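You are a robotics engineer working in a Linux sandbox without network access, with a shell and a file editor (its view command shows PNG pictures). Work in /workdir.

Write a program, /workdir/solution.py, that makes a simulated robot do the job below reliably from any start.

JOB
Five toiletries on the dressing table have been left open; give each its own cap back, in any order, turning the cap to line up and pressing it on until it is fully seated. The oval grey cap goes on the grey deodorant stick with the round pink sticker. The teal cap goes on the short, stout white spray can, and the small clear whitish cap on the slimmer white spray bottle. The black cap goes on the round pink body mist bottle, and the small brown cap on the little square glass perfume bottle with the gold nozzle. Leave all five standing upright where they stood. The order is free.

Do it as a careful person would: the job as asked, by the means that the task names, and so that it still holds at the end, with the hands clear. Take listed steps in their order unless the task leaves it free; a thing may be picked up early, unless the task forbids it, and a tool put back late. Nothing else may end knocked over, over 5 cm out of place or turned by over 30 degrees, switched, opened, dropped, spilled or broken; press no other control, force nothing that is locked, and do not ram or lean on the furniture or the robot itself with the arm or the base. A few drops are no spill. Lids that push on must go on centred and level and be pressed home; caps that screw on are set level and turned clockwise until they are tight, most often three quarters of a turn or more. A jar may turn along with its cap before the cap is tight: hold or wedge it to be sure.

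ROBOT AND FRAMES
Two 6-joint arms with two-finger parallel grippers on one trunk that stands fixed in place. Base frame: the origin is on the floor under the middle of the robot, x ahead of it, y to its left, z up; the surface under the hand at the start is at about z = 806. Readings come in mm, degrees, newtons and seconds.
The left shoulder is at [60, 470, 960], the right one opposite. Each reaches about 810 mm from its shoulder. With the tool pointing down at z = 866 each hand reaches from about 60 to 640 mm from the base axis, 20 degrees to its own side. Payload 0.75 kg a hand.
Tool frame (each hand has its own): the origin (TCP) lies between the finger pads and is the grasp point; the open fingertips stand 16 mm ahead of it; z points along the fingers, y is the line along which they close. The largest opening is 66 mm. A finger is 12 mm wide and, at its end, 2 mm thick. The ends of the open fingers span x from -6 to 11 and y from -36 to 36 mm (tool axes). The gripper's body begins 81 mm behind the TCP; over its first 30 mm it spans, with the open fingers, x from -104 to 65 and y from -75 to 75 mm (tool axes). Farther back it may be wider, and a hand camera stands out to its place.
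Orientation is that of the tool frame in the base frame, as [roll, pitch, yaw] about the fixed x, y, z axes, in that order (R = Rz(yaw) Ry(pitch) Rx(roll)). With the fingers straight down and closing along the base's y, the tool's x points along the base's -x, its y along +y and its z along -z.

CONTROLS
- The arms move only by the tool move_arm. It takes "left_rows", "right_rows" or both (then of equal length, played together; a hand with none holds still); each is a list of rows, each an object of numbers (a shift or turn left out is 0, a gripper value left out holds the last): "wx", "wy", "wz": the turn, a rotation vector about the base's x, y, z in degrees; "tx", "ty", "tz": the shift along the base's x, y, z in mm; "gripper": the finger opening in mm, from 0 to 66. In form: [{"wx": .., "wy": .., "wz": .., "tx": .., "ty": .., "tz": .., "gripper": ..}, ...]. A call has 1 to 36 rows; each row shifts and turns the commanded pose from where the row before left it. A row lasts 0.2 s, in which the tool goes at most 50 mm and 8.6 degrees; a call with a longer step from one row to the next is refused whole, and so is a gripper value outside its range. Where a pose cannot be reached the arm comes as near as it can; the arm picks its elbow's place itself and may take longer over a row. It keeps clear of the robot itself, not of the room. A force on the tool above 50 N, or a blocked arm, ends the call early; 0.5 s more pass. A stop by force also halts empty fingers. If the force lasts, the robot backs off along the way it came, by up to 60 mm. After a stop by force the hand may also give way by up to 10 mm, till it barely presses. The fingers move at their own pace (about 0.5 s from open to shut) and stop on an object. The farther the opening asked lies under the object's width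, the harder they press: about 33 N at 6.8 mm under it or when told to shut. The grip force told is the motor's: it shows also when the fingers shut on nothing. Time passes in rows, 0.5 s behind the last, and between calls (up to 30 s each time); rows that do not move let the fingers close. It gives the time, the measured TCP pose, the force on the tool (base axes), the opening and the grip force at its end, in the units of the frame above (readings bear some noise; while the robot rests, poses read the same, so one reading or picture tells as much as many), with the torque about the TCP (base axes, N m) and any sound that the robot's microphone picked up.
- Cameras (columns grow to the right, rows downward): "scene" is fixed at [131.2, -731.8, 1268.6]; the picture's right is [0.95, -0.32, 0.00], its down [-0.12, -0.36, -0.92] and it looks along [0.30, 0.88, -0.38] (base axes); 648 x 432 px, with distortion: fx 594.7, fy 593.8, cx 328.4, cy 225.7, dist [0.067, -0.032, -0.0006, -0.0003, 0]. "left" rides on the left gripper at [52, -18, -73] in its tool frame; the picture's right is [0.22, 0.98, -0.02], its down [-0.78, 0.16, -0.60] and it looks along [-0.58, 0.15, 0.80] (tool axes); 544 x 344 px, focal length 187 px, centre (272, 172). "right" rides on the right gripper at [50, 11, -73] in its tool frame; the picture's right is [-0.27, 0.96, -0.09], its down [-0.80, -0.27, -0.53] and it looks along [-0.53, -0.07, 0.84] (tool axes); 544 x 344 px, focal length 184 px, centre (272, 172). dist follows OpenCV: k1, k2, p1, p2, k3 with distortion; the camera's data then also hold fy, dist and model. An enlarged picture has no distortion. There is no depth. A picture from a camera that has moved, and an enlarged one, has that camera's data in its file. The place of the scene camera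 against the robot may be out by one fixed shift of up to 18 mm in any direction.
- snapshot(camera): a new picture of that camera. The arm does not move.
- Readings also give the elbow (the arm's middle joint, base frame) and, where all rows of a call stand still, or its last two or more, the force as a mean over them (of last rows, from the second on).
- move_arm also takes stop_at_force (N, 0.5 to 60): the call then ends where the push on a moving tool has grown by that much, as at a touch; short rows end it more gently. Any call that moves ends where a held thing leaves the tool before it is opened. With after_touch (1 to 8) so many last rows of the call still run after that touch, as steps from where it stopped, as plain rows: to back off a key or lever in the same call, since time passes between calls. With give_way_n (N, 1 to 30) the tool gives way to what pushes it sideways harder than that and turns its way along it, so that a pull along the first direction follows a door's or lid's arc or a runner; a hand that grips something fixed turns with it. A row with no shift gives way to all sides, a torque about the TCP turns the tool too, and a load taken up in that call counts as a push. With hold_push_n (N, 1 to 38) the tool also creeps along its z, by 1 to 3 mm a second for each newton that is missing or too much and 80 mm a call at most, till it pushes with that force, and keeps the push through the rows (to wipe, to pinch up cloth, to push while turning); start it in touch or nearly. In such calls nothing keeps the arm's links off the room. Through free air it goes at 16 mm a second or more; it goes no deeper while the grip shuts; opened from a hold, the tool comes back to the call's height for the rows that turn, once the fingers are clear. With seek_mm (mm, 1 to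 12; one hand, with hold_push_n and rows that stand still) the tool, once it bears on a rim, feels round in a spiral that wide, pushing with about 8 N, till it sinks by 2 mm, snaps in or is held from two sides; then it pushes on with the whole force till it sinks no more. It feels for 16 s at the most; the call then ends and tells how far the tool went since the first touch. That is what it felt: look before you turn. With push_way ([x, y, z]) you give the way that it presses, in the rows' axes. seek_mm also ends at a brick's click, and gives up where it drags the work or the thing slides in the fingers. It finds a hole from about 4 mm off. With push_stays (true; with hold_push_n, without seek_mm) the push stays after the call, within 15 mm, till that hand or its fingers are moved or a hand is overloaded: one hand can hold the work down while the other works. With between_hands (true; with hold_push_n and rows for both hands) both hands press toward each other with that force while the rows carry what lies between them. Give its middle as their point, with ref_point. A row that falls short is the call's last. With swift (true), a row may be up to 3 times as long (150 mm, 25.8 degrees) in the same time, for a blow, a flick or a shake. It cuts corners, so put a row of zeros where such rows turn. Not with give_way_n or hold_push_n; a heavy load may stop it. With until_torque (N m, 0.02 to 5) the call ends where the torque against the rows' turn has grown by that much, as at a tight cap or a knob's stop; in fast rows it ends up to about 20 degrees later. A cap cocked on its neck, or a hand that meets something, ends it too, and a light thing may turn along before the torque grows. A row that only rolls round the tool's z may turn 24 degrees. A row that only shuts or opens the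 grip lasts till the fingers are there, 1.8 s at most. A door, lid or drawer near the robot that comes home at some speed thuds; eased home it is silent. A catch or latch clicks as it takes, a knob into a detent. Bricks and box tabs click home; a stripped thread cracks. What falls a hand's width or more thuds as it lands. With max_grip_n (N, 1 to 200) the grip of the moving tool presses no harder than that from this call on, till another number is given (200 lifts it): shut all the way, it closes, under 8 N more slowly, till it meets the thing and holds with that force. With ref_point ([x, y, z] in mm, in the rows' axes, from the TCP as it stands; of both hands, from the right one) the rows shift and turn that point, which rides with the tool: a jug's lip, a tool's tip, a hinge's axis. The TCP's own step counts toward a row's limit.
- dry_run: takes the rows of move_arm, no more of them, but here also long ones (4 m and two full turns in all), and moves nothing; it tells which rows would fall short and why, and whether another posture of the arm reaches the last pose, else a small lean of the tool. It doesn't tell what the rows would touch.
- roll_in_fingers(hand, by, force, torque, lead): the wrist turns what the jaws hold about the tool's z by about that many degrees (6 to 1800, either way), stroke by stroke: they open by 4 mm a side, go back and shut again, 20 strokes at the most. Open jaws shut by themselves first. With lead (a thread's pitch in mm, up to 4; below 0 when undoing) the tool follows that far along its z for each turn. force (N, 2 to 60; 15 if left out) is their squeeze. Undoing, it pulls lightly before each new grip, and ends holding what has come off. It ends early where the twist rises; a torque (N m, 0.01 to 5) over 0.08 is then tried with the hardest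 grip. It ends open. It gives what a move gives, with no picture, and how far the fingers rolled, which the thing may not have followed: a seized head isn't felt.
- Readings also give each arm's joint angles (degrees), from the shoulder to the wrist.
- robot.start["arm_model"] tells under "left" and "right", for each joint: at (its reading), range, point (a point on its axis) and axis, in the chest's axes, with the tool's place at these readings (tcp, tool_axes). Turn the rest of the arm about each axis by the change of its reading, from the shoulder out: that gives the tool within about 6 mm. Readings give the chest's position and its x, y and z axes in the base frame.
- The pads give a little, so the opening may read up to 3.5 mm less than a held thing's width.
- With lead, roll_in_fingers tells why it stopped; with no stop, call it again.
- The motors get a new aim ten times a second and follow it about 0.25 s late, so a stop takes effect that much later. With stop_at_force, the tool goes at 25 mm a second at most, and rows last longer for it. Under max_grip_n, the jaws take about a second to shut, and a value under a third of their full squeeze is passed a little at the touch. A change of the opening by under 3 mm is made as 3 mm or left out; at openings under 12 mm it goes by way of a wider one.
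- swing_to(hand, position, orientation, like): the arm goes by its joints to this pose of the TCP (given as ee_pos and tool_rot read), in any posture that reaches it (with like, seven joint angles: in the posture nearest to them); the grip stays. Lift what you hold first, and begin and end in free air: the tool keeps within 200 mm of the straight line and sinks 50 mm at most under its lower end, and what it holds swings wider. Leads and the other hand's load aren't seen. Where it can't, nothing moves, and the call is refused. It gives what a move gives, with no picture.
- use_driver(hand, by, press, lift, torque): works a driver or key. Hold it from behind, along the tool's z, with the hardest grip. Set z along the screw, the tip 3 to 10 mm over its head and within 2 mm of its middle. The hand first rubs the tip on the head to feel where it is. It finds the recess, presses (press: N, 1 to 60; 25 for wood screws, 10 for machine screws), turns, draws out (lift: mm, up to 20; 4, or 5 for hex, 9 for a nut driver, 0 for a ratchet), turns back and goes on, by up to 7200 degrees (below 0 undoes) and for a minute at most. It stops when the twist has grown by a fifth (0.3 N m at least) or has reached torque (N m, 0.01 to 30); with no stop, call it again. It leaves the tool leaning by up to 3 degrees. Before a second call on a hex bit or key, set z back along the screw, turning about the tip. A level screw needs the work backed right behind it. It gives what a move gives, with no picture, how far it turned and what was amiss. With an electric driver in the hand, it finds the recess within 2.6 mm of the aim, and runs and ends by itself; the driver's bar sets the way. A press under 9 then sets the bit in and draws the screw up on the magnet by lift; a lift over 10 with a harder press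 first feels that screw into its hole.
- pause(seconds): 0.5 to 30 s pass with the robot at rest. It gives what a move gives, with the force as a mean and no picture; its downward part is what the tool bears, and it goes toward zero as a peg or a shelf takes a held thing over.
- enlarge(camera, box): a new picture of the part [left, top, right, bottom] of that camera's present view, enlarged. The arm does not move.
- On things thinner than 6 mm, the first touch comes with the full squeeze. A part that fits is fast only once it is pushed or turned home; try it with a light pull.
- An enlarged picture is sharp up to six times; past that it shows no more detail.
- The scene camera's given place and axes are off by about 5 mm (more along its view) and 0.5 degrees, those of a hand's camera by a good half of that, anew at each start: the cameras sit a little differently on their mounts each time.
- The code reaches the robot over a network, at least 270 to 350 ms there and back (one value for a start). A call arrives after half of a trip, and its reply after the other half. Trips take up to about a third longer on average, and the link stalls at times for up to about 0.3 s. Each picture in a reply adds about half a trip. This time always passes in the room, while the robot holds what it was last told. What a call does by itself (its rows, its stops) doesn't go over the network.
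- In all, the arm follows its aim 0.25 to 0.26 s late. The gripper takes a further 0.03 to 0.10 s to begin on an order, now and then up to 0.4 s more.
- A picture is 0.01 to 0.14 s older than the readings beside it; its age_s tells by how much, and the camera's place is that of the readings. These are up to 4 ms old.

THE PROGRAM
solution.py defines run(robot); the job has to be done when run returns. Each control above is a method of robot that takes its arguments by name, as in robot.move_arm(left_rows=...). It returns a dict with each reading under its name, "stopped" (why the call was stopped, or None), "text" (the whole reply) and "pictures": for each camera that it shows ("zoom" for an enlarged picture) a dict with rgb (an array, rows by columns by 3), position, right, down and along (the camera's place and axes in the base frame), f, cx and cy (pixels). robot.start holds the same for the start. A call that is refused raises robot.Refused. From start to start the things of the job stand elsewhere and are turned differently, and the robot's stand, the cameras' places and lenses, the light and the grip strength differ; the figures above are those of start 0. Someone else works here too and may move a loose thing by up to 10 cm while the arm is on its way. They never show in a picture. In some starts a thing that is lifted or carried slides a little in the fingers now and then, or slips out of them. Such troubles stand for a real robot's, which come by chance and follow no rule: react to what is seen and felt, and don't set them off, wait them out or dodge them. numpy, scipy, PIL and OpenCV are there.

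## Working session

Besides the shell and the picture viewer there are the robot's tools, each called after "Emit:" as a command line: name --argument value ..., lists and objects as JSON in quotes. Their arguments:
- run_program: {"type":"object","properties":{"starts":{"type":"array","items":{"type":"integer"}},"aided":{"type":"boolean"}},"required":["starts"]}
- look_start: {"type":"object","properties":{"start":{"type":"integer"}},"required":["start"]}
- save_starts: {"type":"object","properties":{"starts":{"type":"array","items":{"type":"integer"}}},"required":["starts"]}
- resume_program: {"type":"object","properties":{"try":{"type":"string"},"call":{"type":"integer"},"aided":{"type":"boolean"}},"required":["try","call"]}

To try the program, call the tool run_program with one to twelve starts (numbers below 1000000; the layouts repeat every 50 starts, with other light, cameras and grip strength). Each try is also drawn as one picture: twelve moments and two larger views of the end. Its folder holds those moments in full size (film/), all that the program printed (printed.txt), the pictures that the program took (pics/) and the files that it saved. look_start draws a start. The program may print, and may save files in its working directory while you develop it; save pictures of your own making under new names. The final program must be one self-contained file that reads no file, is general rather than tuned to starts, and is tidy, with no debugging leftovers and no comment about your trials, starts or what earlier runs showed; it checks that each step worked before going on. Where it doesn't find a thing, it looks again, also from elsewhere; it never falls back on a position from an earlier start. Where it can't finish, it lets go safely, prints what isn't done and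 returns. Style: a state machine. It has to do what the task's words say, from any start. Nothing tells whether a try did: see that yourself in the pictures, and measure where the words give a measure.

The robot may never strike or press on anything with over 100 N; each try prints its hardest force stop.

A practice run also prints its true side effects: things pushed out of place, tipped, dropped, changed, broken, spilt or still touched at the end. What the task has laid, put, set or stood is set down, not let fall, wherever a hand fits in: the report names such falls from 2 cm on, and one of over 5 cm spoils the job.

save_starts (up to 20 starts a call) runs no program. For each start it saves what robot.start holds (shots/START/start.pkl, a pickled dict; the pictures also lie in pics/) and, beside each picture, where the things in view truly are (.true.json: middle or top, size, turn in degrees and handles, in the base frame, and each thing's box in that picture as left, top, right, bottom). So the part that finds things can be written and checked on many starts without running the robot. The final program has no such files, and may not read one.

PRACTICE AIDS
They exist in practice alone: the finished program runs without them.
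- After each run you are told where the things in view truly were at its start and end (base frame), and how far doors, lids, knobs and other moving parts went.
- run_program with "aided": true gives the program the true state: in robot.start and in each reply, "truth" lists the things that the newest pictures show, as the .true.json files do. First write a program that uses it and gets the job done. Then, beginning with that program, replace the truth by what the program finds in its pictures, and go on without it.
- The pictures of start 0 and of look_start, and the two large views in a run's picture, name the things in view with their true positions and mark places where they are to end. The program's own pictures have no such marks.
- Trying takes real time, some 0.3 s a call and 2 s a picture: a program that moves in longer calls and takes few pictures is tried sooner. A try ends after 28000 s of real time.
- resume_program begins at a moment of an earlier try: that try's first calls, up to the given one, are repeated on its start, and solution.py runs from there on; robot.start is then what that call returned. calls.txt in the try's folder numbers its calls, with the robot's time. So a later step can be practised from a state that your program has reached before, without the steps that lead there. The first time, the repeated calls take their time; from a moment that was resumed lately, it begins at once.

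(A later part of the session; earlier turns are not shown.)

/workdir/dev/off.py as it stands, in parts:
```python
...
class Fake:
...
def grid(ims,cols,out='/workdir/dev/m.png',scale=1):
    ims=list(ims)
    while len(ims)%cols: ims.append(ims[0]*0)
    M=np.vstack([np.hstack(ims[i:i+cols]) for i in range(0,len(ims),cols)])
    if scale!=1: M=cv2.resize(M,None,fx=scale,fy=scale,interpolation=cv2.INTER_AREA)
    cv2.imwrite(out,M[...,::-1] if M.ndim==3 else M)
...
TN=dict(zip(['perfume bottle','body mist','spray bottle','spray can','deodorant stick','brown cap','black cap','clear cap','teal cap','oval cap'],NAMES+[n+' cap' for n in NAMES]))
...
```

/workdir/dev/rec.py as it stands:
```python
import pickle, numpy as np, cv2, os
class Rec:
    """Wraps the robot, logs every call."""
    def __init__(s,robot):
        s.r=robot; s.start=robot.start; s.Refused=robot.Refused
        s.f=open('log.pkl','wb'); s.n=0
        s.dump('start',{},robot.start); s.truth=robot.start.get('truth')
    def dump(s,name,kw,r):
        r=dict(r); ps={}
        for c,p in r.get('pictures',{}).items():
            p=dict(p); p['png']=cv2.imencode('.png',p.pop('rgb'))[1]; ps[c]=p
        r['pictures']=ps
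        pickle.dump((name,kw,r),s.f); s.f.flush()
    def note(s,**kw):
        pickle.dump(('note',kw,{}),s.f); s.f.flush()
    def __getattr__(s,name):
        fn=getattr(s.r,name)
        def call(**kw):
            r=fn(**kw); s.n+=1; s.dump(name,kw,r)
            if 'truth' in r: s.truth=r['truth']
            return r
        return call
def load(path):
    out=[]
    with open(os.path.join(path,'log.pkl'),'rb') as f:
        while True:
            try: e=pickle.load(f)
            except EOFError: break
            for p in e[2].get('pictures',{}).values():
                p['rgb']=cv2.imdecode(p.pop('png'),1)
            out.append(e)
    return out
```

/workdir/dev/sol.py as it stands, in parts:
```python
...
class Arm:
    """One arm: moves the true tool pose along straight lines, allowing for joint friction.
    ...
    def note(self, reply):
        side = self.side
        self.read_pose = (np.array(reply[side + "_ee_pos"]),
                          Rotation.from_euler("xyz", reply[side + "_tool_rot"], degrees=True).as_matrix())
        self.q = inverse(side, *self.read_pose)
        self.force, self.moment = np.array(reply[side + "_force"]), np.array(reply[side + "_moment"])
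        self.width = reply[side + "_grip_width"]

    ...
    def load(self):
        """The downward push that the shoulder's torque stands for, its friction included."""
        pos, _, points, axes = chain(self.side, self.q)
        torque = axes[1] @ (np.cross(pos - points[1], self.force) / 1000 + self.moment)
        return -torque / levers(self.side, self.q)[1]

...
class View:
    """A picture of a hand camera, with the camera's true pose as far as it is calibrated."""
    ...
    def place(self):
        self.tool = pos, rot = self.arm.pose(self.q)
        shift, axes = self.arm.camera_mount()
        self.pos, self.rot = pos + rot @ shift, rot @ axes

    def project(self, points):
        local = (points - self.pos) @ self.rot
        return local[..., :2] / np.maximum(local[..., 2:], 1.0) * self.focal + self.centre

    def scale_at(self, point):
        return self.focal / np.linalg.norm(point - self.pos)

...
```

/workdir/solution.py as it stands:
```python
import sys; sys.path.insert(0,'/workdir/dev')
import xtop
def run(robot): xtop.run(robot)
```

Emit:
run_program --starts '[100,102,105,108,111,113,116,120]' --aided true

```text
start 100: the program ran to its end; ended at 573 s after 292 calls; force stops 0; side effects: none; picture: runs/041_start100/film.png
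truly, at the start (base frame, mm): deodorant stick middle [512.0, 294.0, 855.0], turned 144.0 degrees; dry shampoo can middle [467.0, 151.0, 851.0], turned 58.0 degrees; small face mist middle [366.0, 58.0, 853.0], turned 0.0 degrees; pink body mist middle [503.0, -70.0, 855.0], turned -138.0 degrees; square perfume bottle middle [490.0, -294.0, 845.0], turned 83.0 degrees; pink body mist cap middle [347.0, -113.0, 823.0], turned -64.0 degrees; small face mist spray button middle [366.0, 58.0, 908.0], slid to -0.0 (shut 0.0, open 4.0); square perfume bottle cap middle [324.0, -208.0, 821.0], turned -92.0 degrees; pink body mist spray button middle [503.0, -70.0, 912.0], slid to -0.0 (shut 0.0, open 4.0); small face mist cap middle [347.0, -1.0, 821.0], turned -56.0 degrees; square perfume bottle spray button middle [490.0, -294.0, 893.0], slid to -0.0 (shut 0.0, open 4.0); dry shampoo can cap middle [356.0, 121.0, 824.0], turned -59.0 degrees; roll-on cap middle [582.0, -175.0, 893.0], turned -68.0 degrees; deodorant spray button middle [626.0, -127.0, 993.0], slid to -0.0 (shut 0.0, open 3.0); speaker power button middle [507.0, 451.0, 849.0], slid to -0.0 (shut 0.0, open 2.0); dry shampoo can spray button middle [467.0, 151.0, 905.0], slid to -0.0 (shut 0.0, open 4.0)
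truly, at the end (base frame, mm): deodorant stick middle [512.0, 294.0, 855.0], turned 144.0 degrees; dry shampoo can middle [467.0, 151.0, 851.0], turned 58.0 degrees; small face mist middle [366.0, 58.0, 853.0], turned 0.0 degrees; pink body mist middle [503.0, -70.0, 855.0], turned -138.0 degrees; square perfume bottle middle [490.0, -294.0, 845.0], turned 83.0 degrees; deodorant stick cap middle [353.0, 202.0, 823.0], turned -153.0 degrees; dry shampoo can cap middle [307.0, 153.0, 823.0], turned -110.0 degrees; square perfume bottle cap middle [320.0, -168.0, 817.0], turned -175.0 degrees; square perfume bottle spray button middle [490.0, -294.0, 893.0], slid to -0.0 (shut 0.0, open 4.0); dry shampoo can spray button middle [467.0, 151.0, 905.0], slid to -0.0 (shut 0.0, open 4.0); small face mist spray button middle [366.0, 58.0, 908.0], slid to -0.0 (shut 0.0, open 4.0); pink body mist cap middle [355.0, -98.0, 823.0], turned -64.0 degrees; speaker play button middle [508.0, 421.0, 849.0], slid to -0.0 (shut 0.0, open 2.0); no smoking sign middle [380.0, -489.0, 807.0], turned -97.0 degrees; mascara cap middle [534.0, -443.0, 886.0], turned -142.0 degrees; pink body mist spray button middle [503.0, -70.0, 912.0], slid to -0.0 (shut 0.0, open 4.0)
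truly, parts that move: small face mist spray button slides from 0 (shut) to 4 (open) mm: -0 at the start, -0 to -0 on the way, -0 at the end; pink body mist spray button slides from 0 (shut) to 4 (open) mm: -0 at the start, -0 to -0 on the way, -0 at the end; square perfume bottle spray button slides from 0 (shut) to 4 (open) mm: -0 at the start, -0 to -0 on the way, -0 at the end; deodorant spray button slides from 0 (shut) to 3 (open) mm: -0 at the start, -0 to -0 on the way, -0 at the end; speaker power button slides from 0 (shut) to 2 (open) mm: -0 at the start, -0 to -0 on the way, -0 at the end; dry shampoo can spray button slides from 0 (shut) to 4 (open) mm: -0 at the start, -0 to -0 on the way, -0 at the end; speaker play button slides from 0 (shut) to 2 (open) mm: -0 at the start, -0 to -0 on the way, -0 at the end; curler handle turns from 0 (shut) to 15 (open) degrees: -0 at the start, -0 to -0 on the way, -0 at the end
oval cap [(57, 0, 6), (87, 0, 11), (58, 0, 6)]
black cap [(82, 0, 5), (94, 0, 5), (102, 0, 14)]
brown cap [(58, 88, 40)]
teal cap [(82, 88, 55)]
clear cap [(96, 0, 3), (84, 0, 6), (30, 0, 4)]

start 102: the program ran to its end; ended at 490 s after 259 calls; force stops 0; side effects: none; picture: runs/041_start102/film.png
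truly, at the start (base frame, mm): deodorant stick middle [470.0, 234.0, 842.0], turned -84.0 degrees; dry shampoo can middle [556.0, 12.0, 835.0], turned 13.0 degrees; small face mist middle [514.0, -170.0, 838.0], turned -74.0 degrees; pink body mist middle [398.0, -70.0, 840.0], turned -100.0 degrees; square perfume bottle middle [439.0, -228.0, 828.0], turned 73.0 degrees; dry shampoo can cap middle [352.0, 88.0, 809.0], turned -51.0 degrees; deodorant stick cap middle [366.0, 170.0, 809.0], turned -80.0 degrees; pink body mist spray button middle [398.0, -70.0, 897.0], slid to -0.0 (shut 0.0, open 4.0); square perfume bottle spray button middle [439.0, -228.0, 873.0], slid to -0.0 (shut 0.0, open 4.0); small face mist cap middle [342.0, -32.0, 806.0], turned -77.0 degrees; dry shampoo can spray button middle [556.0, 12.0, 888.0], slid to -0.0 (shut 0.0, open 4.0); small face mist spray button middle [514.0, -170.0, 893.0], slid to -0.0 (shut 0.0, open 4.0); pink body mist cap middle [341.0, -137.0, 808.0], turned -52.0 degrees; square perfume bottle cap middle [322.0, -224.0, 806.0], turned -86.0 degrees; green mousse can cap middle [634.0, 36.0, 1005.0], turned -117.0 degrees; lilac liner brush middle [610.0, 199.0, 897.0], turned -179.0 degrees
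truly, at the end (base frame, mm): deodorant stick middle [470.0, 234.0, 842.0], turned -84.0 degrees; dry shampoo can middle [556.0, 12.0, 835.0], turned 13.0 degrees; small face mist middle [514.0, -170.0, 838.0], turned -74.0 degrees; pink body mist middle [398.0, -70.0, 840.0], turned -100.0 degrees; square perfume bottle middle [439.0, -228.0, 828.0], turned 73.0 degrees; square perfume bottle spray button middle [439.0, -228.0, 873.0], slid to -0.0 (shut 0.0, open 4.0); square perfume bottle cap middle [331.0, -218.0, 806.0], turned -87.0 degrees; deodorant stick cap middle [342.0, 200.0, 809.0], turned -85.0 degrees; pink body mist spray button middle [398.0, -70.0, 897.0], slid to -0.0 (shut 0.0, open 4.0); small face mist spray button middle [514.0, -170.0, 893.0], slid to -0.0 (shut 0.0, open 4.0); pink body mist cap middle [307.0, -67.0, 808.0], turned 20.0 degrees; dry shampoo can cap middle [327.0, 53.0, 808.0], turned -28.0 degrees; mascara cap middle [514.0, -473.0, 873.0], turned -145.0 degrees; no smoking sign middle [360.0, -510.0, 792.0], turned -100.0 degrees; setting spray cap middle [595.0, -377.0, 1022.0], turned -137.0 degrees; setting spray middle [595.0, -377.0, 953.0], turned -137.0 degrees
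truly, parts that move: pink body mist spray button slides from 0 (shut) to 4 (open) mm: -0 at the start, -0 to -0 on the way, -0 at the end; square perfume bottle spray button slides from 0 (shut) to 4 (open) mm: -0 at the start, -0 to -0 on the way, -0 at the end; dry shampoo can spray button slides from 0 (shut) to 4 (open) mm: -0 at the start, -0 to -0 on the way, -0 at the end; small face mist spray button slides from 0 (shut) to 4 (open) mm: -0 at the start, -0 to -0 on the way, -0 at the end; deodorant spray button slides from 0 (shut) to 3 (open) mm: -0 at the start, -0 to -0 on the way, -0 at the end; drop-shaped perfume bottle spray button slides from 0 (shut) to 4 (open) mm: -0 at the start, -0 to -0 on the way, -0 at the end; speaker play button slides from 0 (shut) to 2 (open) mm: -0 at the start, -0 to -0 on the way, -0 at the end; speaker power button slides from 0 (shut) to 2 (open) mm: -0 at the start, -0 to -0 on the way, -0 at the end
oval cap [(88, 0, 3), (66, 0, 0), (93, 0, 44)]
teal cap [(34, 90, 43)]
clear cap [(75, 90, 11)]
brown cap [(91, 0, 2), (68, 0, 3), (70, 0, 2)]
black cap [(58, 180, 77)]

start 105: the program ran to its end; ended at 625 s after 329 calls; force stops 0; side effects: none; picture: runs/041_start105/film.png
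truly, at the start (base frame, mm): deodorant stick middle [555.0, 173.0, 835.0], turned -86.0 degrees; dry shampoo can middle [434.0, 196.0, 831.0], turned 124.0 degrees; small face mist middle [453.0, 66.0, 834.0], turned 58.0 degrees; pink body mist middle [453.0, -131.0, 836.0], turned -74.0 degrees; square perfume bottle middle [343.0, -257.0, 823.0], turned -165.0 degrees; dry shampoo can spray button middle [434.0, 196.0, 884.0], slid to -0.0 (shut 0.0, open 4.0); pink body mist spray button middle [453.0, -131.0, 893.0], slid to -0.0 (shut 0.0, open 4.0); small face mist spray button middle [453.0, 66.0, 890.0], slid to -0.0 (shut 0.0, open 4.0); dry shampoo can cap middle [381.0, 170.0, 806.0], turned -62.0 degrees; square perfume bottle spray button middle [343.0, -257.0, 868.0], slid to -0.0 (shut 0.0, open 4.0); square perfume bottle cap middle [383.0, -148.0, 802.0], turned -86.0 degrees; deodorant stick cap middle [352.0, 284.0, 804.0], turned -45.0 degrees; pink body mist cap middle [390.0, -46.0, 804.0], turned -70.0 degrees; small face mist cap middle [367.0, 63.0, 803.0], turned -83.0 degrees; green mousse can cap middle [655.0, 167.0, 1000.0], turned -143.0 degrees; round perfume bottle cap middle [646.0, 312.0, 1003.0], turned -82.0 degrees
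truly, at the end (base frame, mm): deodorant stick middle [555.0, 173.0, 835.0], turned -86.0 degrees; dry shampoo can middle [434.0, 196.0, 831.0], turned 124.0 degrees; small face mist middle [453.0, 66.0, 834.0], turned 58.0 degrees; pink body mist middle [453.0, -131.0, 836.0], turned -74.0 degrees; square perfume bottle middle [343.0, -257.0, 823.0], turned -165.0 degrees; square perfume bottle spray button middle [343.0, -257.0, 868.0], slid to -0.0 (shut 0.0, open 4.0); dry shampoo can spray button middle [434.0, 196.0, 884.0], slid to -0.0 (shut 0.0, open 4.0); deodorant stick cap middle [376.0, 255.0, 804.0], turned -42.0 degrees; dry shampoo can cap middle [344.0, 166.0, 804.0], turned -129.0 degrees; pink body mist spray button middle [453.0, -131.0, 893.0], slid to -0.0 (shut 0.0, open 4.0); square perfume bottle cap middle [387.0, -147.0, 802.0], turned -83.0 degrees; pink body mist cap middle [417.0, -105.0, 804.0], turned 102.0 degrees; small face mist spray button middle [453.0, 66.0, 890.0], slid to -0.0 (shut 0.0, open 4.0); no smoking sign middle [461.0, -411.0, 788.0], turned -92.0 degrees; white charging cable middle [428.0, -458.0, 792.0]; small face mist cap middle [375.0, 64.0, 803.0], turned -80.0 degrees
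truly, parts that move: dry shampoo can spray button slides from 0 (shut) to 4 (open) mm: -0 at the start, -0 to -0 on the way, -0 at the end; pink body mist spray button slides from 0 (shut) to 4 (open) mm: -0 at the start, -0 to -0 on the way, -0 at the end; small face mist spray button slides from 0 (shut) to 4 (open) mm: -0 at the start, -0 to -0 on the way, -0 at the end; square perfume bottle spray button slides from 0 (shut) to 4 (open) mm: -0 at the start, -0 to -0 on the way, -0 at the end; speaker play button slides from 0 (shut) to 2 (open) mm: -0 at the start, -0 to -0 on the way, -0 at the end; wide table drawer slides from 0 (shut) to 295 (open) mm: -0 at the start, -0 to -0 on the way, -0 at the end; curler handle turns from 0 (shut) to 15 (open) degrees: -0 at the start, -0 to -0 on the way, -0 at the end
oval cap [(49, 0, 24), (97, 0, 2), (86, 0, 19)]
clear cap [(43, 0, 1), (33, 0, 1), (74, 0, 1)]
black cap [(40, 0, 3), (109, 0, 3), (99, 180, 66)]
teal cap [(76, 0, 2), (88, 88, 39)]
brown cap [(76, 0, 3), (101, 0, 4), (103, 0, 3)]

start 108: the program ran to its end; ended at 491 s after 250 calls; force stops 0; side effects: face mist/cap is still touched; picture: runs/041_start108/film.png
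truly, at the start (base frame, mm): deodorant stick middle [411.0, 180.0, 845.0], turned -61.0 degrees; dry shampoo can middle [393.0, -11.0, 842.0], turned -75.0 degrees; small face mist middle [413.0, -107.0, 845.0], turned -1.0 degrees; pink body mist middle [397.0, -187.0, 847.0], turned 31.0 degrees; square perfume bottle middle [309.0, -286.0, 835.0], turned 126.0 degrees; dry shampoo can spray button middle [393.0, -11.0, 895.0], slid to -0.0 (shut 0.0, open 4.0); pink body mist spray button middle [397.0, -187.0, 905.0], slid to -0.0 (shut 0.0, open 4.0); square perfume bottle spray button middle [309.0, -286.0, 880.0], slid to -0.0 (shut 0.0, open 4.0); small face mist spray button middle [413.0, -107.0, 901.0], slid to -0.0 (shut 0.0, open 4.0); dry shampoo can cap middle [333.0, 124.0, 816.0], turned -48.0 degrees; small face mist cap middle [321.0, -1.0, 813.0], turned -102.0 degrees; square perfume bottle cap middle [327.0, -209.0, 813.0], turned -38.0 degrees; pink body mist cap middle [338.0, -104.0, 815.0], turned -148.0 degrees; deodorant stick cap middle [347.0, 230.0, 814.0], turned -98.0 degrees; green mousse can cap middle [612.0, 83.0, 1012.0], turned -130.0 degrees; setting spray cap middle [589.0, -332.0, 1032.0], turned -95.0 degrees
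truly, at the end (base frame, mm): deodorant stick middle [411.0, 180.0, 845.0], turned -61.0 degrees; dry shampoo can middle [393.0, -11.0, 842.0], turned -75.0 degrees; small face mist middle [413.0, -107.0, 845.0], turned -1.0 degrees; pink body mist middle [397.0, -187.0, 847.0], turned 31.0 degrees; square perfume bottle middle [309.0, -286.0, 835.0], turned 126.0 degrees; square perfume bottle spray button middle [309.0, -286.0, 880.0], slid to -0.0 (shut 0.0, open 4.0); pink body mist spray button middle [397.0, -187.0, 905.0], slid to -0.0 (shut 0.0, open 4.0); deodorant stick cap middle [342.0, 237.0, 814.0], turned -104.0 degrees; square perfume bottle cap middle [331.0, -200.0, 813.0], turned -38.0 degrees; small face mist spray button middle [413.0, -107.0, 901.0], slid to -0.0 (shut 0.0, open 4.0); dry shampoo can cap middle [335.0, 121.0, 816.0], turned -48.0 degrees; pink body mist cap middle [342.0, -88.0, 815.0], turned -147.0 degrees; no smoking sign middle [372.0, -476.0, 799.0], turned -96.0 degrees; speaker play button middle [493.0, 422.0, 841.0], slid to -0.0 (shut 0.0, open 2.0); mascara cap middle [524.0, -430.0, 874.0], turned -141.0 degrees; charging cable plug middle [291.0, -511.0, 802.0], turned 104.0 degrees
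truly, parts that move: dry shampoo can spray button slides from 0 (shut) to 4 (open) mm: -0 at the start, -0 to -0 on the way, -0 at the end; pink body mist spray button slides from 0 (shut) to 4 (open) mm: -0 at the start, -0 to -0 on the way, -0 at the end; square perfume bottle spray button slides from 0 (shut) to 4 (open) mm: -0 at the start, -0 to -0 on the way, -0 at the end; small face mist spray button slides from 0 (shut) to 4 (open) mm: -0 at the start, -0 to -0 on the way, -0 at the end; speaker play button slides from 0 (shut) to 2 (open) mm: -0 at the start, -0 to -0 on the way, -0 at the end; drop-shaped perfume bottle spray button slides from 0 (shut) to 4 (open) mm: -0 at the start, -0 to -0 on the way, -0 at the end; curler handle turns from 0 (shut) to 15 (open) degrees: -0 at the start, -0 to -0 on the way, -0 at the end; speaker power button slides from 0 (shut) to 2 (open) mm: -0 at the start, -0 to -0 on the way, -0 at the end
Trouble('the oval cap is not where it was')
clear cap [(69, 'gone')]
black cap [(53, 0, 8), (61, 0, 2), (36, 0, 3)]
Trouble('the teal cap is not where it was')
brown cap [(66, 0, 4), (67, 0, 2), (52, 0, 1)]

start 111: the program ran to its end; ended at 526 s after 284 calls; force stops 0; side effects: none; picture: runs/041_start111/film.png
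truly, at the start (base frame, mm): deodorant stick middle [445.0, 316.0, 926.0], turned 62.0 degrees; dry shampoo can middle [567.0, -6.0, 919.0], turned 132.0 degrees; small face mist middle [516.0, -164.0, 923.0], turned 171.0 degrees; pink body mist middle [498.0, -253.0, 925.0], turned 28.0 degrees; square perfume bottle middle [387.0, -264.0, 911.0], turned -109.0 degrees; square perfume bottle spray button middle [387.0, -264.0, 960.0], slid to -0.0 (shut 0.0, open 5.0); dry shampoo can cap middle [375.0, 94.0, 891.0], turned -131.0 degrees; pink body mist cap middle [339.0, -125.0, 890.0], turned -154.0 degrees; square perfume bottle cap middle [325.0, -231.0, 888.0], turned -94.0 degrees; pink body mist spray button middle [498.0, -253.0, 988.0], slid to -0.0 (shut 0.0, open 5.0); small face mist cap middle [347.0, -2.0, 889.0], turned -54.0 degrees; deodorant stick cap middle [381.0, 199.0, 891.0], turned -97.0 degrees; small face mist spray button middle [516.0, -164.0, 983.0], slid to -0.0 (shut 0.0, open 5.0); roll-on cap middle [598.0, -195.0, 966.0], turned -151.0 degrees; dry shampoo can spray button middle [567.0, -6.0, 975.0], slid to -0.0 (shut 0.0, open 5.0); setting spray cap middle [593.0, -383.0, 1125.0], turned -119.0 degrees
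truly, at the end (base frame, mm): deodorant stick middle [445.0, 316.0, 926.0], turned 62.0 degrees; dry shampoo can middle [567.0, -6.0, 919.0], turned 132.0 degrees; small face mist middle [516.0, -164.0, 923.0], turned 171.0 degrees; pink body mist middle [498.0, -253.0, 925.0], turned 28.0 degrees; square perfume bottle middle [387.0, -264.0, 911.0], turned -109.0 degrees; square perfume bottle spray button middle [387.0, -264.0, 960.0], slid to -0.0 (shut 0.0, open 5.0); square perfume bottle cap middle [330.0, -220.0, 888.0], turned -96.0 degrees; pink body mist spray button middle [498.0, -253.0, 988.0], slid to -0.0 (shut 0.0, open 5.0); deodorant stick cap middle [406.0, 195.0, 887.0], turned -97.0 degrees; pink body mist cap middle [342.0, -123.0, 890.0], turned -155.0 degrees; small face mist spray button middle [516.0, -164.0, 983.0], slid to -0.0 (shut 0.0, open 5.0); dry shampoo can cap middle [357.0, 70.0, 889.0], turned -28.0 degrees; mascara cap middle [511.0, -478.0, 956.0], turned -147.0 degrees; no smoking sign middle [353.0, -510.0, 873.0], turned -102.0 degrees; setting spray middle [593.0, -383.0, 1050.0], turned -119.0 degrees; charging cable plug middle [268.0, -538.0, 877.0], turned 101.0 degrees
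truly, parts that move: square perfume bottle spray button slides from 0 (shut) to 5 (open) mm: -0 at the start, -0 to -0 on the way, -0 at the end; pink body mist spray button slides from 0 (shut) to 5 (open) mm: -0 at the start, -0 to -0 on the way, -0 at the end; small face mist spray button slides from 0 (shut) to 5 (open) mm: -0 at the start, -0 to -0 on the way, -0 at the end; dry shampoo can spray button slides from 0 (shut) to 5 (open) mm: -0 at the start, -0 to -0 on the way, -0 at the end; speaker play button slides from 0 (shut) to 2 (open) mm: -0 at the start, -0 to -0 on the way, -0 at the end; speaker power button slides from 0 (shut) to 2 (open) mm: -0 at the start, -0 to -0 on the way, -0 at the end; curler handle turns from 0 (shut) to 15 (open) degrees: -0 at the start, -0 to -0 on the way, -0 at the end; deodorant spray button slides from 0 (shut) to 3 (open) mm: -0 at the start, -0 to -0 on the way, -0 at the end
oval cap [(51, 90, 29)]
teal cap [(30, 0, 2), (99, 0, 9), (76, 89, 39)]
clear cap [(41, 89, 22)]
black cap [(56, 0, 1), (50, 0, 1), (44, 0, 0)]
brown cap [(46, 0, 2), (58, 0, 1), (101, 0, 3)]

start 113: the program ran to its end; ended at 510 s after 274 calls; force stops 0; side effects: none; picture: runs/041_start113/film.png
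truly, at the start (base frame, mm): deodorant stick middle [500.0, 212.0, 838.0], turned 15.0 degrees; dry shampoo can middle [479.0, 264.0, 832.0], turned -172.0 degrees; small face mist middle [389.0, 4.0, 835.0], turned 70.0 degrees; pink body mist middle [422.0, 83.0, 837.0], turned -60.0 degrees; square perfume bottle middle [329.0, -186.0, 827.0], turned 56.0 degrees; small face mist spray button middle [389.0, 4.0, 889.0], slid to -0.0 (shut 0.0, open 4.0); square perfume bottle spray button middle [329.0, -186.0, 875.0], slid to -0.0 (shut 0.0, open 4.0); pink body mist spray button middle [422.0, 83.0, 892.0], slid to -0.0 (shut 0.0, open 4.0); pink body mist cap middle [325.0, -20.0, 806.0], turned -133.0 degrees; dry shampoo can cap middle [308.0, 174.0, 807.0], turned -129.0 degrees; dry shampoo can spray button middle [479.0, 264.0, 883.0], slid to -0.0 (shut 0.0, open 4.0); square perfume bottle cap middle [340.0, -140.0, 805.0], turned -86.0 degrees; deodorant stick cap middle [307.0, 287.0, 806.0], turned -114.0 degrees; green mousse can cap middle [594.0, 175.0, 996.0], turned -118.0 degrees; small face mist cap middle [326.0, 57.0, 804.0], turned -47.0 degrees; round perfume bottle cap middle [588.0, 310.0, 1011.0], turned -89.0 degrees
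truly, at the end (base frame, mm): deodorant stick middle [500.0, 212.0, 838.0], turned 15.0 degrees; dry shampoo can middle [479.0, 264.0, 832.0], turned -172.0 degrees; small face mist middle [389.0, 4.0, 835.0], turned 70.0 degrees; pink body mist middle [422.0, 83.0, 837.0], turned -60.0 degrees; square perfume bottle middle [329.0, -186.0, 827.0], turned 56.0 degrees; square perfume bottle spray button middle [329.0, -186.0, 875.0], slid to -0.0 (shut 0.0, open 4.0); deodorant stick cap middle [316.0, 306.0, 806.0], turned -111.0 degrees; dry shampoo can cap middle [316.0, 171.0, 807.0], turned -127.0 degrees; dry shampoo can spray button middle [479.0, 264.0, 883.0], slid to -0.0 (shut 0.0, open 4.0); square perfume bottle cap middle [348.0, -132.0, 805.0], turned -82.0 degrees; pink body mist spray button middle [422.0, 83.0, 892.0], slid to -0.0 (shut 0.0, open 4.0); charging cable plug middle [337.0, -447.0, 794.0], turned 108.0 degrees; no smoking sign middle [413.0, -405.0, 790.0], turned -90.0 degrees; white charging cable middle [380.0, -457.0, 793.0]; lilac liner brush middle [544.0, 331.0, 895.0], turned -169.0 degrees; small face mist cap middle [319.0, 62.0, 801.0], turned -167.0 degrees
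truly, parts that move: small face mist spray button slides from 0 (shut) to 4 (open) mm: -0 at the start, -0 to -0 on the way, -0 at the end; square perfume bottle spray button slides from 0 (shut) to 4 (open) mm: -0 at the start, -0 to -0 on the way, -0 at the end; pink body mist spray button slides from 0 (shut) to 4 (open) mm: -0 at the start, -0 to -0 on the way, -0 at the end; dry shampoo can spray button slides from 0 (shut) to 4 (open) mm: -0 at the start, -0 to -0 on the way, -0 at the end; drop-shaped perfume bottle spray button slides from 0 (shut) to 4 (open) mm: -0 at the start, -0 to -0 on the way, -0 at the end; peach perfume bottle spray button slides from 0 (shut) to 4 (open) mm: -0 at the start, -0 to -0 on the way, -0 at the end; curler handle turns from 0 (shut) to 15 (open) degrees: -0 at the start, -0 to -0 on the way, -0 at the end; speaker play button slides from 0 (shut) to 2 (open) mm: -0 at the start, -0 to -0 on the way, -0 at the end
oval cap [(51, 0, 19)]
teal cap [(67, 0, 3), (58, 0, 2), (35, 0, 3)]
black cap [(47, 0, 14), (36, 0, 17)]
clear cap [(41, 0, 2), (32, 90, 10)]
brown cap [(104, 0, 2), (58, 0, 2), (96, 0, 5)]

start 116: the program ran to its end; ended at 634 s after 338 calls; force stops 0; side effects: none; picture: runs/041_start116/film.png
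truly, at the start (base frame, mm): deodorant stick middle [342.0, 338.0, 860.0], turned -168.0 degrees; dry shampoo can middle [383.0, 206.0, 854.0], turned 59.0 degrees; small face mist middle [432.0, 31.0, 859.0], turned -96.0 degrees; pink body mist middle [502.0, 10.0, 861.0], turned 75.0 degrees; square perfume bottle middle [317.0, -225.0, 848.0], turned 35.0 degrees; dry shampoo can spray button middle [383.0, 206.0, 906.0], slid to -0.0 (shut 0.0, open 4.0); small face mist spray button middle [432.0, 31.0, 918.0], slid to -0.0 (shut 0.0, open 4.0); square perfume bottle spray button middle [317.0, -225.0, 895.0], slid to -0.0 (shut 0.0, open 4.0); pink body mist cap middle [318.0, -33.0, 828.0], turned -85.0 degrees; square perfume bottle cap middle [307.0, -146.0, 825.0], turned -28.0 degrees; dry shampoo can cap middle [298.0, 155.0, 828.0], turned -110.0 degrees; small face mist cap middle [315.0, 56.0, 826.0], turned -106.0 degrees; pink body mist spray button middle [502.0, 10.0, 922.0], slid to -0.0 (shut 0.0, open 4.0); deodorant stick cap middle [300.0, 280.0, 828.0], turned -62.0 degrees; green mousse can cap middle [586.0, 157.0, 1022.0], turned -107.0 degrees; round perfume bottle cap middle [584.0, 296.0, 1032.0], turned -91.0 degrees
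truly, at the end (base frame, mm): deodorant stick middle [342.0, 338.0, 860.0], turned -168.0 degrees; dry shampoo can middle [383.0, 206.0, 854.0], turned 59.0 degrees; small face mist middle [432.0, 31.0, 859.0], turned -96.0 degrees; pink body mist middle [502.0, 10.0, 861.0], turned 75.0 degrees; square perfume bottle middle [317.0, -225.0, 848.0], turned 35.0 degrees; square perfume bottle spray button middle [317.0, -225.0, 895.0], slid to -0.0 (shut 0.0, open 4.0); dry shampoo can spray button middle [383.0, 206.0, 906.0], slid to -0.0 (shut 0.0, open 4.0); deodorant stick cap middle [311.0, 282.0, 824.0], turned -1.0 degrees; dry shampoo can cap middle [307.0, 112.0, 828.0], turned -153.0 degrees; no smoking sign middle [386.0, -426.0, 811.0], turned -92.0 degrees; lilac liner brush middle [539.0, 319.0, 918.0], turned -171.0 degrees; charging cable plug middle [307.0, -467.0, 815.0], turned 111.0 degrees; mascara cap middle [534.0, -368.0, 890.0], turned -137.0 degrees; square perfume bottle cap middle [410.0, -111.0, 825.0], turned -34.0 degrees; round perfume bottle cap middle [584.0, 296.0, 1032.0], turned -91.0 degrees; white charging cable middle [349.0, -490.0, 814.0]
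truly, parts that move: dry shampoo can spray button slides from 0 (shut) to 4 (open) mm: -0 at the start, -0 to -0 on the way, -0 at the end; small face mist spray button slides from 0 (shut) to 4 (open) mm: -0 at the start, -0 to -0 on the way, -0 at the end; square perfume bottle spray button slides from 0 (shut) to 4 (open) mm: -0 at the start, -0 to -0 on the way, -0 at the end; pink body mist spray button slides from 0 (shut) to 4 (open) mm: -0 at the start, -0 to -0 on the way, -0 at the end; drop-shaped perfume bottle spray button slides from 0 (shut) to 4 (open) mm: -0 at the start, -0 to -0 on the way, -0 at the end; curler handle turns from 0 (shut) to 15 (open) degrees: -0 at the start, -0 to -0 on the way, -0 at the end; speaker play button slides from 0 (shut) to 2 (open) mm: -0 at the start, -0 to -0 on the way, -0 at the end; speaker power button slides from 0 (shut) to 2 (open) mm: -0 at the start, -0 to -0 on the way, -0 at the end
oval cap [(86, 0, 4), (77, 0, 6), (62, 90, 16)]
black cap [(31, 0, 6), (103, 0, 6), (100, 0, 9)]
clear cap [(59, 0, 3), (36, 0, 4), (50, 89, 29)]
teal cap [(70, 0, 6), (32, 88, 42)]
brown cap [(53, 0, 2), (85, 0, 101), (54, 0, 1)]

start 120: the program ran to its end; ended at 547 s after 293 calls; force stops 0; side effects: dry shampoo/cap on the floor; picture: runs/041_start120/film.png
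truly, at the start (base frame, mm): deodorant stick middle [426.0, 312.0, 846.0], turned 18.0 degrees; dry shampoo can middle [382.0, 228.0, 839.0], turned 67.0 degrees; small face mist middle [311.0, 127.0, 842.0], turned -91.0 degrees; pink body mist middle [431.0, 94.0, 844.0], turned -147.0 degrees; square perfume bottle middle [341.0, -273.0, 833.0], turned -69.0 degrees; dry shampoo can spray button middle [382.0, 228.0, 891.0], slid to -0.0 (shut 0.0, open 4.0); round perfume bottle cap middle [586.0, 307.0, 1019.0], turned -91.0 degrees; green mousse can cap middle [584.0, 163.0, 1007.0], turned -55.0 degrees; lilac liner brush middle [541.0, 330.0, 904.0], turned -171.0 degrees; round perfume bottle middle [586.0, 307.0, 954.0], turned -91.0 degrees; pink body mist spray button middle [431.0, 94.0, 901.0], slid to -0.0 (shut 0.0, open 4.0); lip balm lid middle [601.0, 243.0, 912.0], turned -89.0 degrees; small face mist spray button middle [311.0, 127.0, 897.0], slid to -0.0 (shut 0.0, open 4.0); lip balm pot middle [601.0, 243.0, 906.0], turned -89.0 degrees; drop-shaped perfume bottle cap middle [604.0, 373.0, 997.0], turned -89.0 degrees; drop-shaped perfume bottle spray button middle [604.0, 373.0, 996.0], slid to -0.0 (shut 0.0, open 4.0)
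truly, at the end (base frame, mm): deodorant stick middle [426.0, 312.0, 846.0], turned 18.0 degrees; dry shampoo can middle [382.0, 228.0, 839.0], turned 67.0 degrees; small face mist middle [311.0, 121.0, 842.0], turned -92.0 degrees; pink body mist middle [431.0, 94.0, 844.0], turned -147.0 degrees; square perfume bottle middle [341.0, -273.0, 833.0], turned -69.0 degrees; square perfume bottle spray button middle [341.0, -273.0, 881.0], slid to -0.0 (shut 0.0, open 4.0); dry shampoo can spray button middle [382.0, 228.0, 891.0], slid to -0.0 (shut 0.0, open 4.0); deodorant stick cap middle [318.0, 260.0, 813.0], turned -104.0 degrees; small face mist spray button middle [311.0, 121.0, 897.0], slid to -0.0 (shut 0.0, open 4.0); square perfume bottle cap middle [323.0, -155.0, 811.0], turned -70.0 degrees; pink body mist spray button middle [431.0, 94.0, 901.0], slid to -0.0 (shut 0.0, open 4.0); no smoking sign middle [389.0, -418.0, 796.0], turned -92.0 degrees; charging cable plug middle [309.0, -460.0, 800.0], turned 107.0 degrees; lilac liner brush middle [541.0, 330.0, 904.0], turned -171.0 degrees; mascara cap middle [538.0, -360.0, 875.0], turned -137.0 degrees; white charging cable middle [353.0, -471.0, 800.0]
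truly, parts that move: dry shampoo can spray button slides from 0 (shut) to 4 (open) mm: -0 at the start, -0 to -0 on the way, -0 at the end; pink body mist spray button slides from 0 (shut) to 4 (open) mm: -0 at the start, -0 to -0 on the way, -0 at the end; small face mist spray button slides from 0 (shut) to 4 (open) mm: -0 at the start, -0 to -0 on the way, -0 at the end; drop-shaped perfume bottle spray button slides from 0 (shut) to 4 (open) mm: -0 at the start, -0 to -0 on the way, -0 at the end; square perfume bottle spray button slides from 0 (shut) to 4 (open) mm: -0 at the start, -0 to -0 on the way, -0 at the end; curler handle turns from 0 (shut) to 15 (open) degrees: -0 at the start, -0 to -0 on the way, -0 at the end; speaker play button slides from 0 (shut) to 2 (open) mm: -0 at the start, -0 to -0 on the way, -0 at the end
oval cap [(102, 0, 0), (45, 0, 24)]
black cap [(85, 0, 4), (104, 0, 5), (102, 0, 5)]
teal cap [(109, 0, 2), (38, 0, 18), (72, 'gone')]
brown cap [(82, 0, 7), (62, 0, 5), (76, 0, 4)]
clear cap [(68, 88, 20)]
```

```bash
cd /workdir/dev && cat > t40.py <<'E'
from off import *
import glob
def get(run):
    L=load(run);rb=Fake(L[0][2]);arms={s:Arm(rb,s) for s in ('left','right')};V=[];T={};Z={}
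    for name,kw,r in L:
        if name=='note':
            if 'top' in kw: Z.setdefault(kw['top'],[]).append(V[-1])
            else: st=kw
            continue
        for t in r.get('truth',[]): T[t['name']]=t
        if 'left_ee_pos' in r:
            for a in arms.values(): a.note(r)
        if name in('snapshot','enlarge'):
            v=View(arms[kw['camera']],list(r['pictures'].values())[0]);v.kind=name;V.append(v)
    for a,e in zip(arms.values(),st['errors']): a.errors=e
    for v in V: v.place()
    k=max(i for i,v in enumerate(V) if v.kind=='enlarge')
    return dict(scan=V[k+1:][-18:],Z=Z,T=T,st=st,arms=arms)
if __name__=='__main__':
    D={r.split('start')[1]:get(r) for r in sorted(glob.glob('/workdir/runs/041_*'))}
    for d in D.values():
        for a in d['arms'].values(): a.robot=None
    pickle.dump(D,open('d41.pkl','wb'))
    ims=[]
    for s,d in D.items():
        for name,Z in d['Z'].items():
            t=d['T'][TN[name]];print(s,name,t['tilt'],len(Z));row=[]
            for v in Z[:6]:
                c=v.project(np.array(t['centre']));k=150/(v.scale_at(np.array(t['centre']))*t['size'][2]*2.4);o=c-75/k
                row.append(cv2.warpAffine(v.rgb,np.array([[k,0,-k*o[0]],[0,k,-k*o[1]]]),(150,150),flags=cv2.INTER_CUBIC))
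            ims+=(row+[row[0]*0]*6)[:5]
    grid(ims,10)
E
python3 t40.py
```

```text
100 brown cap 88 6
100 teal cap 88 6
102 teal cap 90 3
102 clear cap 88 4
102 black cap 180 5
105 black cap 180 4
105 teal cap 88 6
111 oval cap 90 6
111 teal cap 89 2
111 clear cap 89 4
113 clear cap 90 5
116 oval cap 90 6
116 clear cap 89 4
116 teal cap 88 6
120 clear cap 88 4
```

View /workdir/dev/m.png

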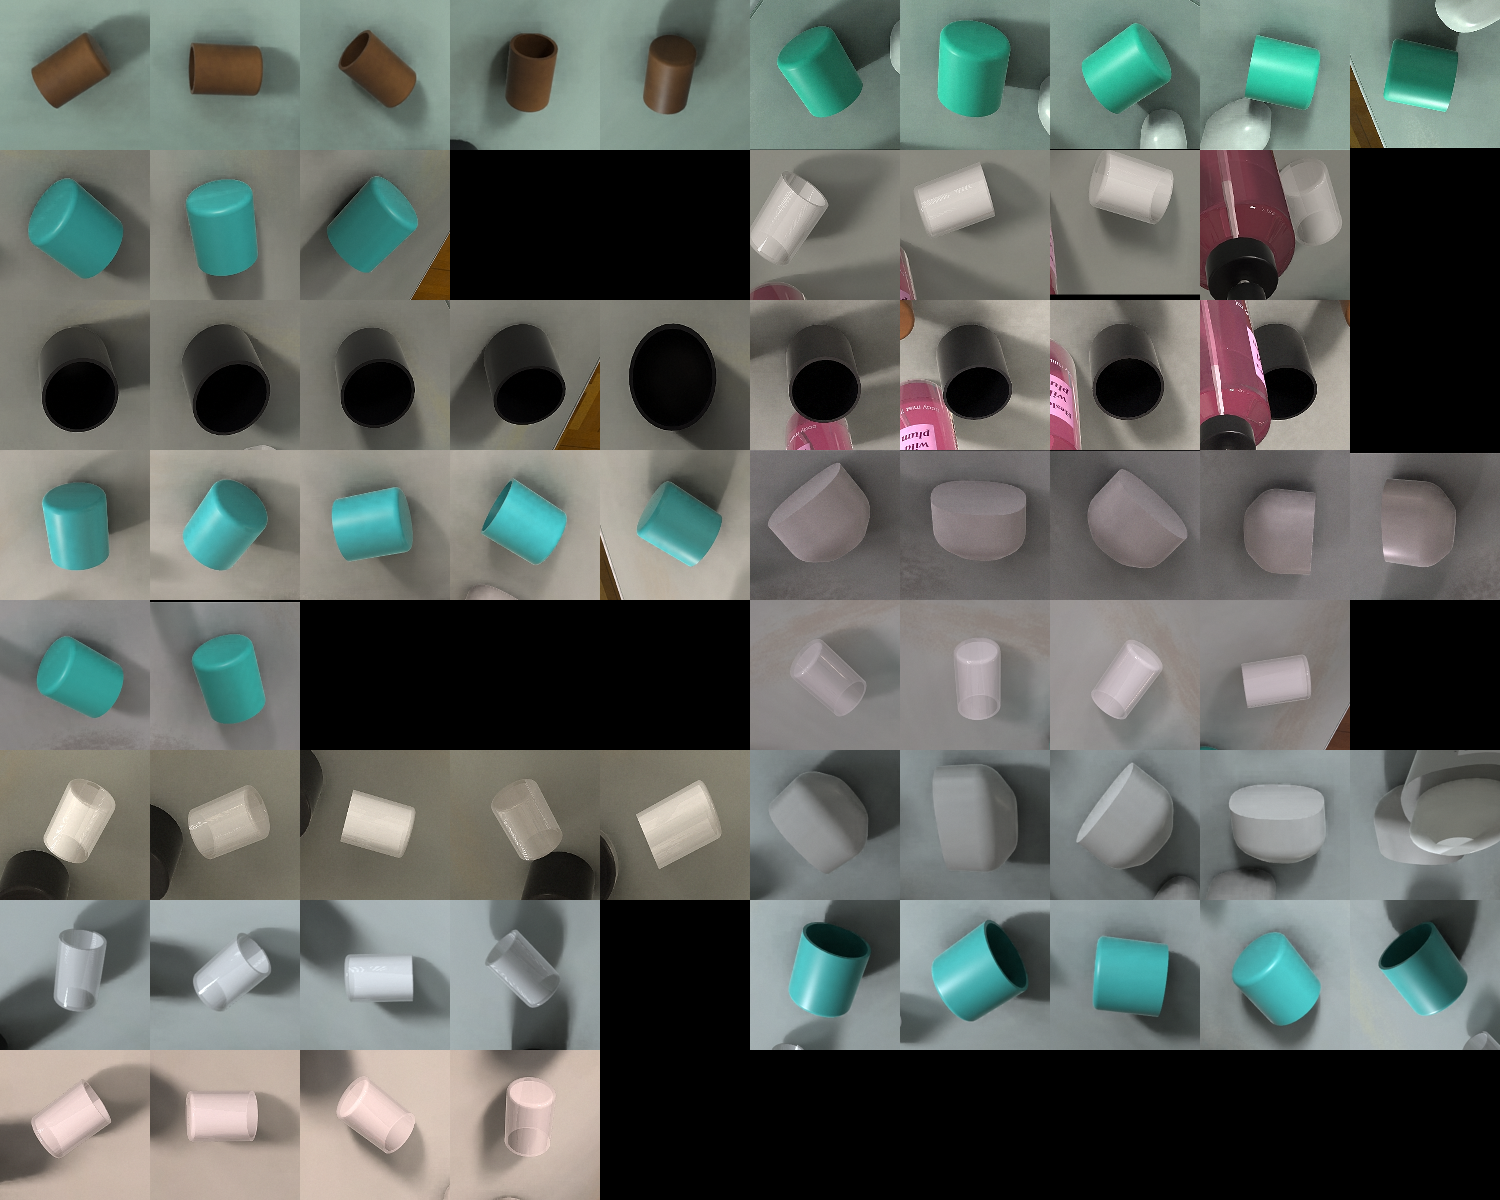

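```bash
cd /workdir/dev && cat ed.py build.py && cp sol.py ../solution.py && diff sol.py sol_040.py && echo same && mkdir -p keep040 && cp p[0-9]_*.py keep040/ && grep -n "YAWS\|OVAL\|\[\[6, 6, 7\]\]" p*.py
```

```text
def sub(f,a,b):
    s=open(f).read();assert s.count(a)==1,(f,a,s.count(a));open(f,'w').write(s.replace(a,b))
def between(f,a,b,new):
    s=open(f).read();i=s.index(a);j=s.index(b,i);open(f,'w').write(s[:i]+new+s[j:])
import glob,ast,builtins,re
src=''.join(open(f).read() for f in sorted(glob.glob('/workdir/dev/p[0-9]_*.py'))).rstrip()+'\n'
open('/workdir/dev/sol.py','w').write(src)
import symtable
t=ast.parse(src)
defs={n.name for n in ast.walk(t) if isinstance(n,(ast.FunctionDef,ast.ClassDef))}
attrs=defs|{n.attr for n in ast.walk(t) if isinstance(n,ast.Attribute) and isinstance(n.ctx,ast.Store)}|{'ERROR_SIZES'}
for n in ast.walk(t):
    if isinstance(n,ast.Attribute) and re.search(r'(^|\.)(self|arm|cap|bottle|thing|view|job|shown|other)$',ast.unparse(n.value)) and n.attr not in attrs: print('ATTR?',n.lineno,ast.unparse(n))
top=symtable.symtable(src,'s','exec');G={s.get_name() for s in top.get_symbols() if s.is_assigned() or s.is_imported() or s.is_namespace()}|set(dir(builtins))
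def walk(s):
    for y in s.get_symbols():
        if y.is_global() and y.get_name() not in G and s.get_name()!='top': print('NAME?',s.get_name(),y.get_name())
    for c in s.get_children(): walk(c)
walk(top)
for d in (G-set(dir(builtins)))|defs:
    if len(re.findall(r'\b'+d+r'\b',src))<2 and d!='run': print('unused',d)
for i,l in enumerate(src.split('\n')):
    if len(l)>120: print('long',i+1)
same
p3_things.py:59:        return np.ptp(np.vstack(self.parts), axis=0) * np.exp(self.state[[6, 6, 7]])
p3_things.py:79:        return (points * np.exp(self.state[[6, 6, 7]])) @ self.rot.T + self.foot
p4_find.py:4:YAWS = {"perfume bottle": 6, "deodorant stick": 6, "oval cap": 10}  # turns to try for shapes that are not round
p4_find.py:53:    turns = YAWS.get(model.name, 1)
p4_find.py:84:        free = leeway(5, 3, 20 * (model.name in YAWS), 0, 0.05 if model.name in PAIRS else 0.025)
p5_plan.py:5:OVAL = "oval cap", "deodorant stick"
p5_plan.py:35:    return heading + (np.degrees(thing.state[3]) - heading + 45) % 90 - 45 if thing.name in OVAL else heading
p6_job.py:77:        if cap.name in OVAL:
p6_job.py:142:        yaw, tilt, before = 8 * (thing.name in YAWS), 4 if thing.name in self.on else 0.3, thing.changed()
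p6_job.py:202:        free = leeway(1.0, 0.1, 3 * (self.cap.name in YAWS), 3 if self.cap.name in self.on else 0.5)
p6_job.py:212:        tight = leeway(0.15, 0.15, 0.5 * (self.cap.name in YAWS), 0.2)
p6_job.py:280:        name = min(names, key=lambda name: (self.tries[name], name not in OVAL, -depths[name]))
```

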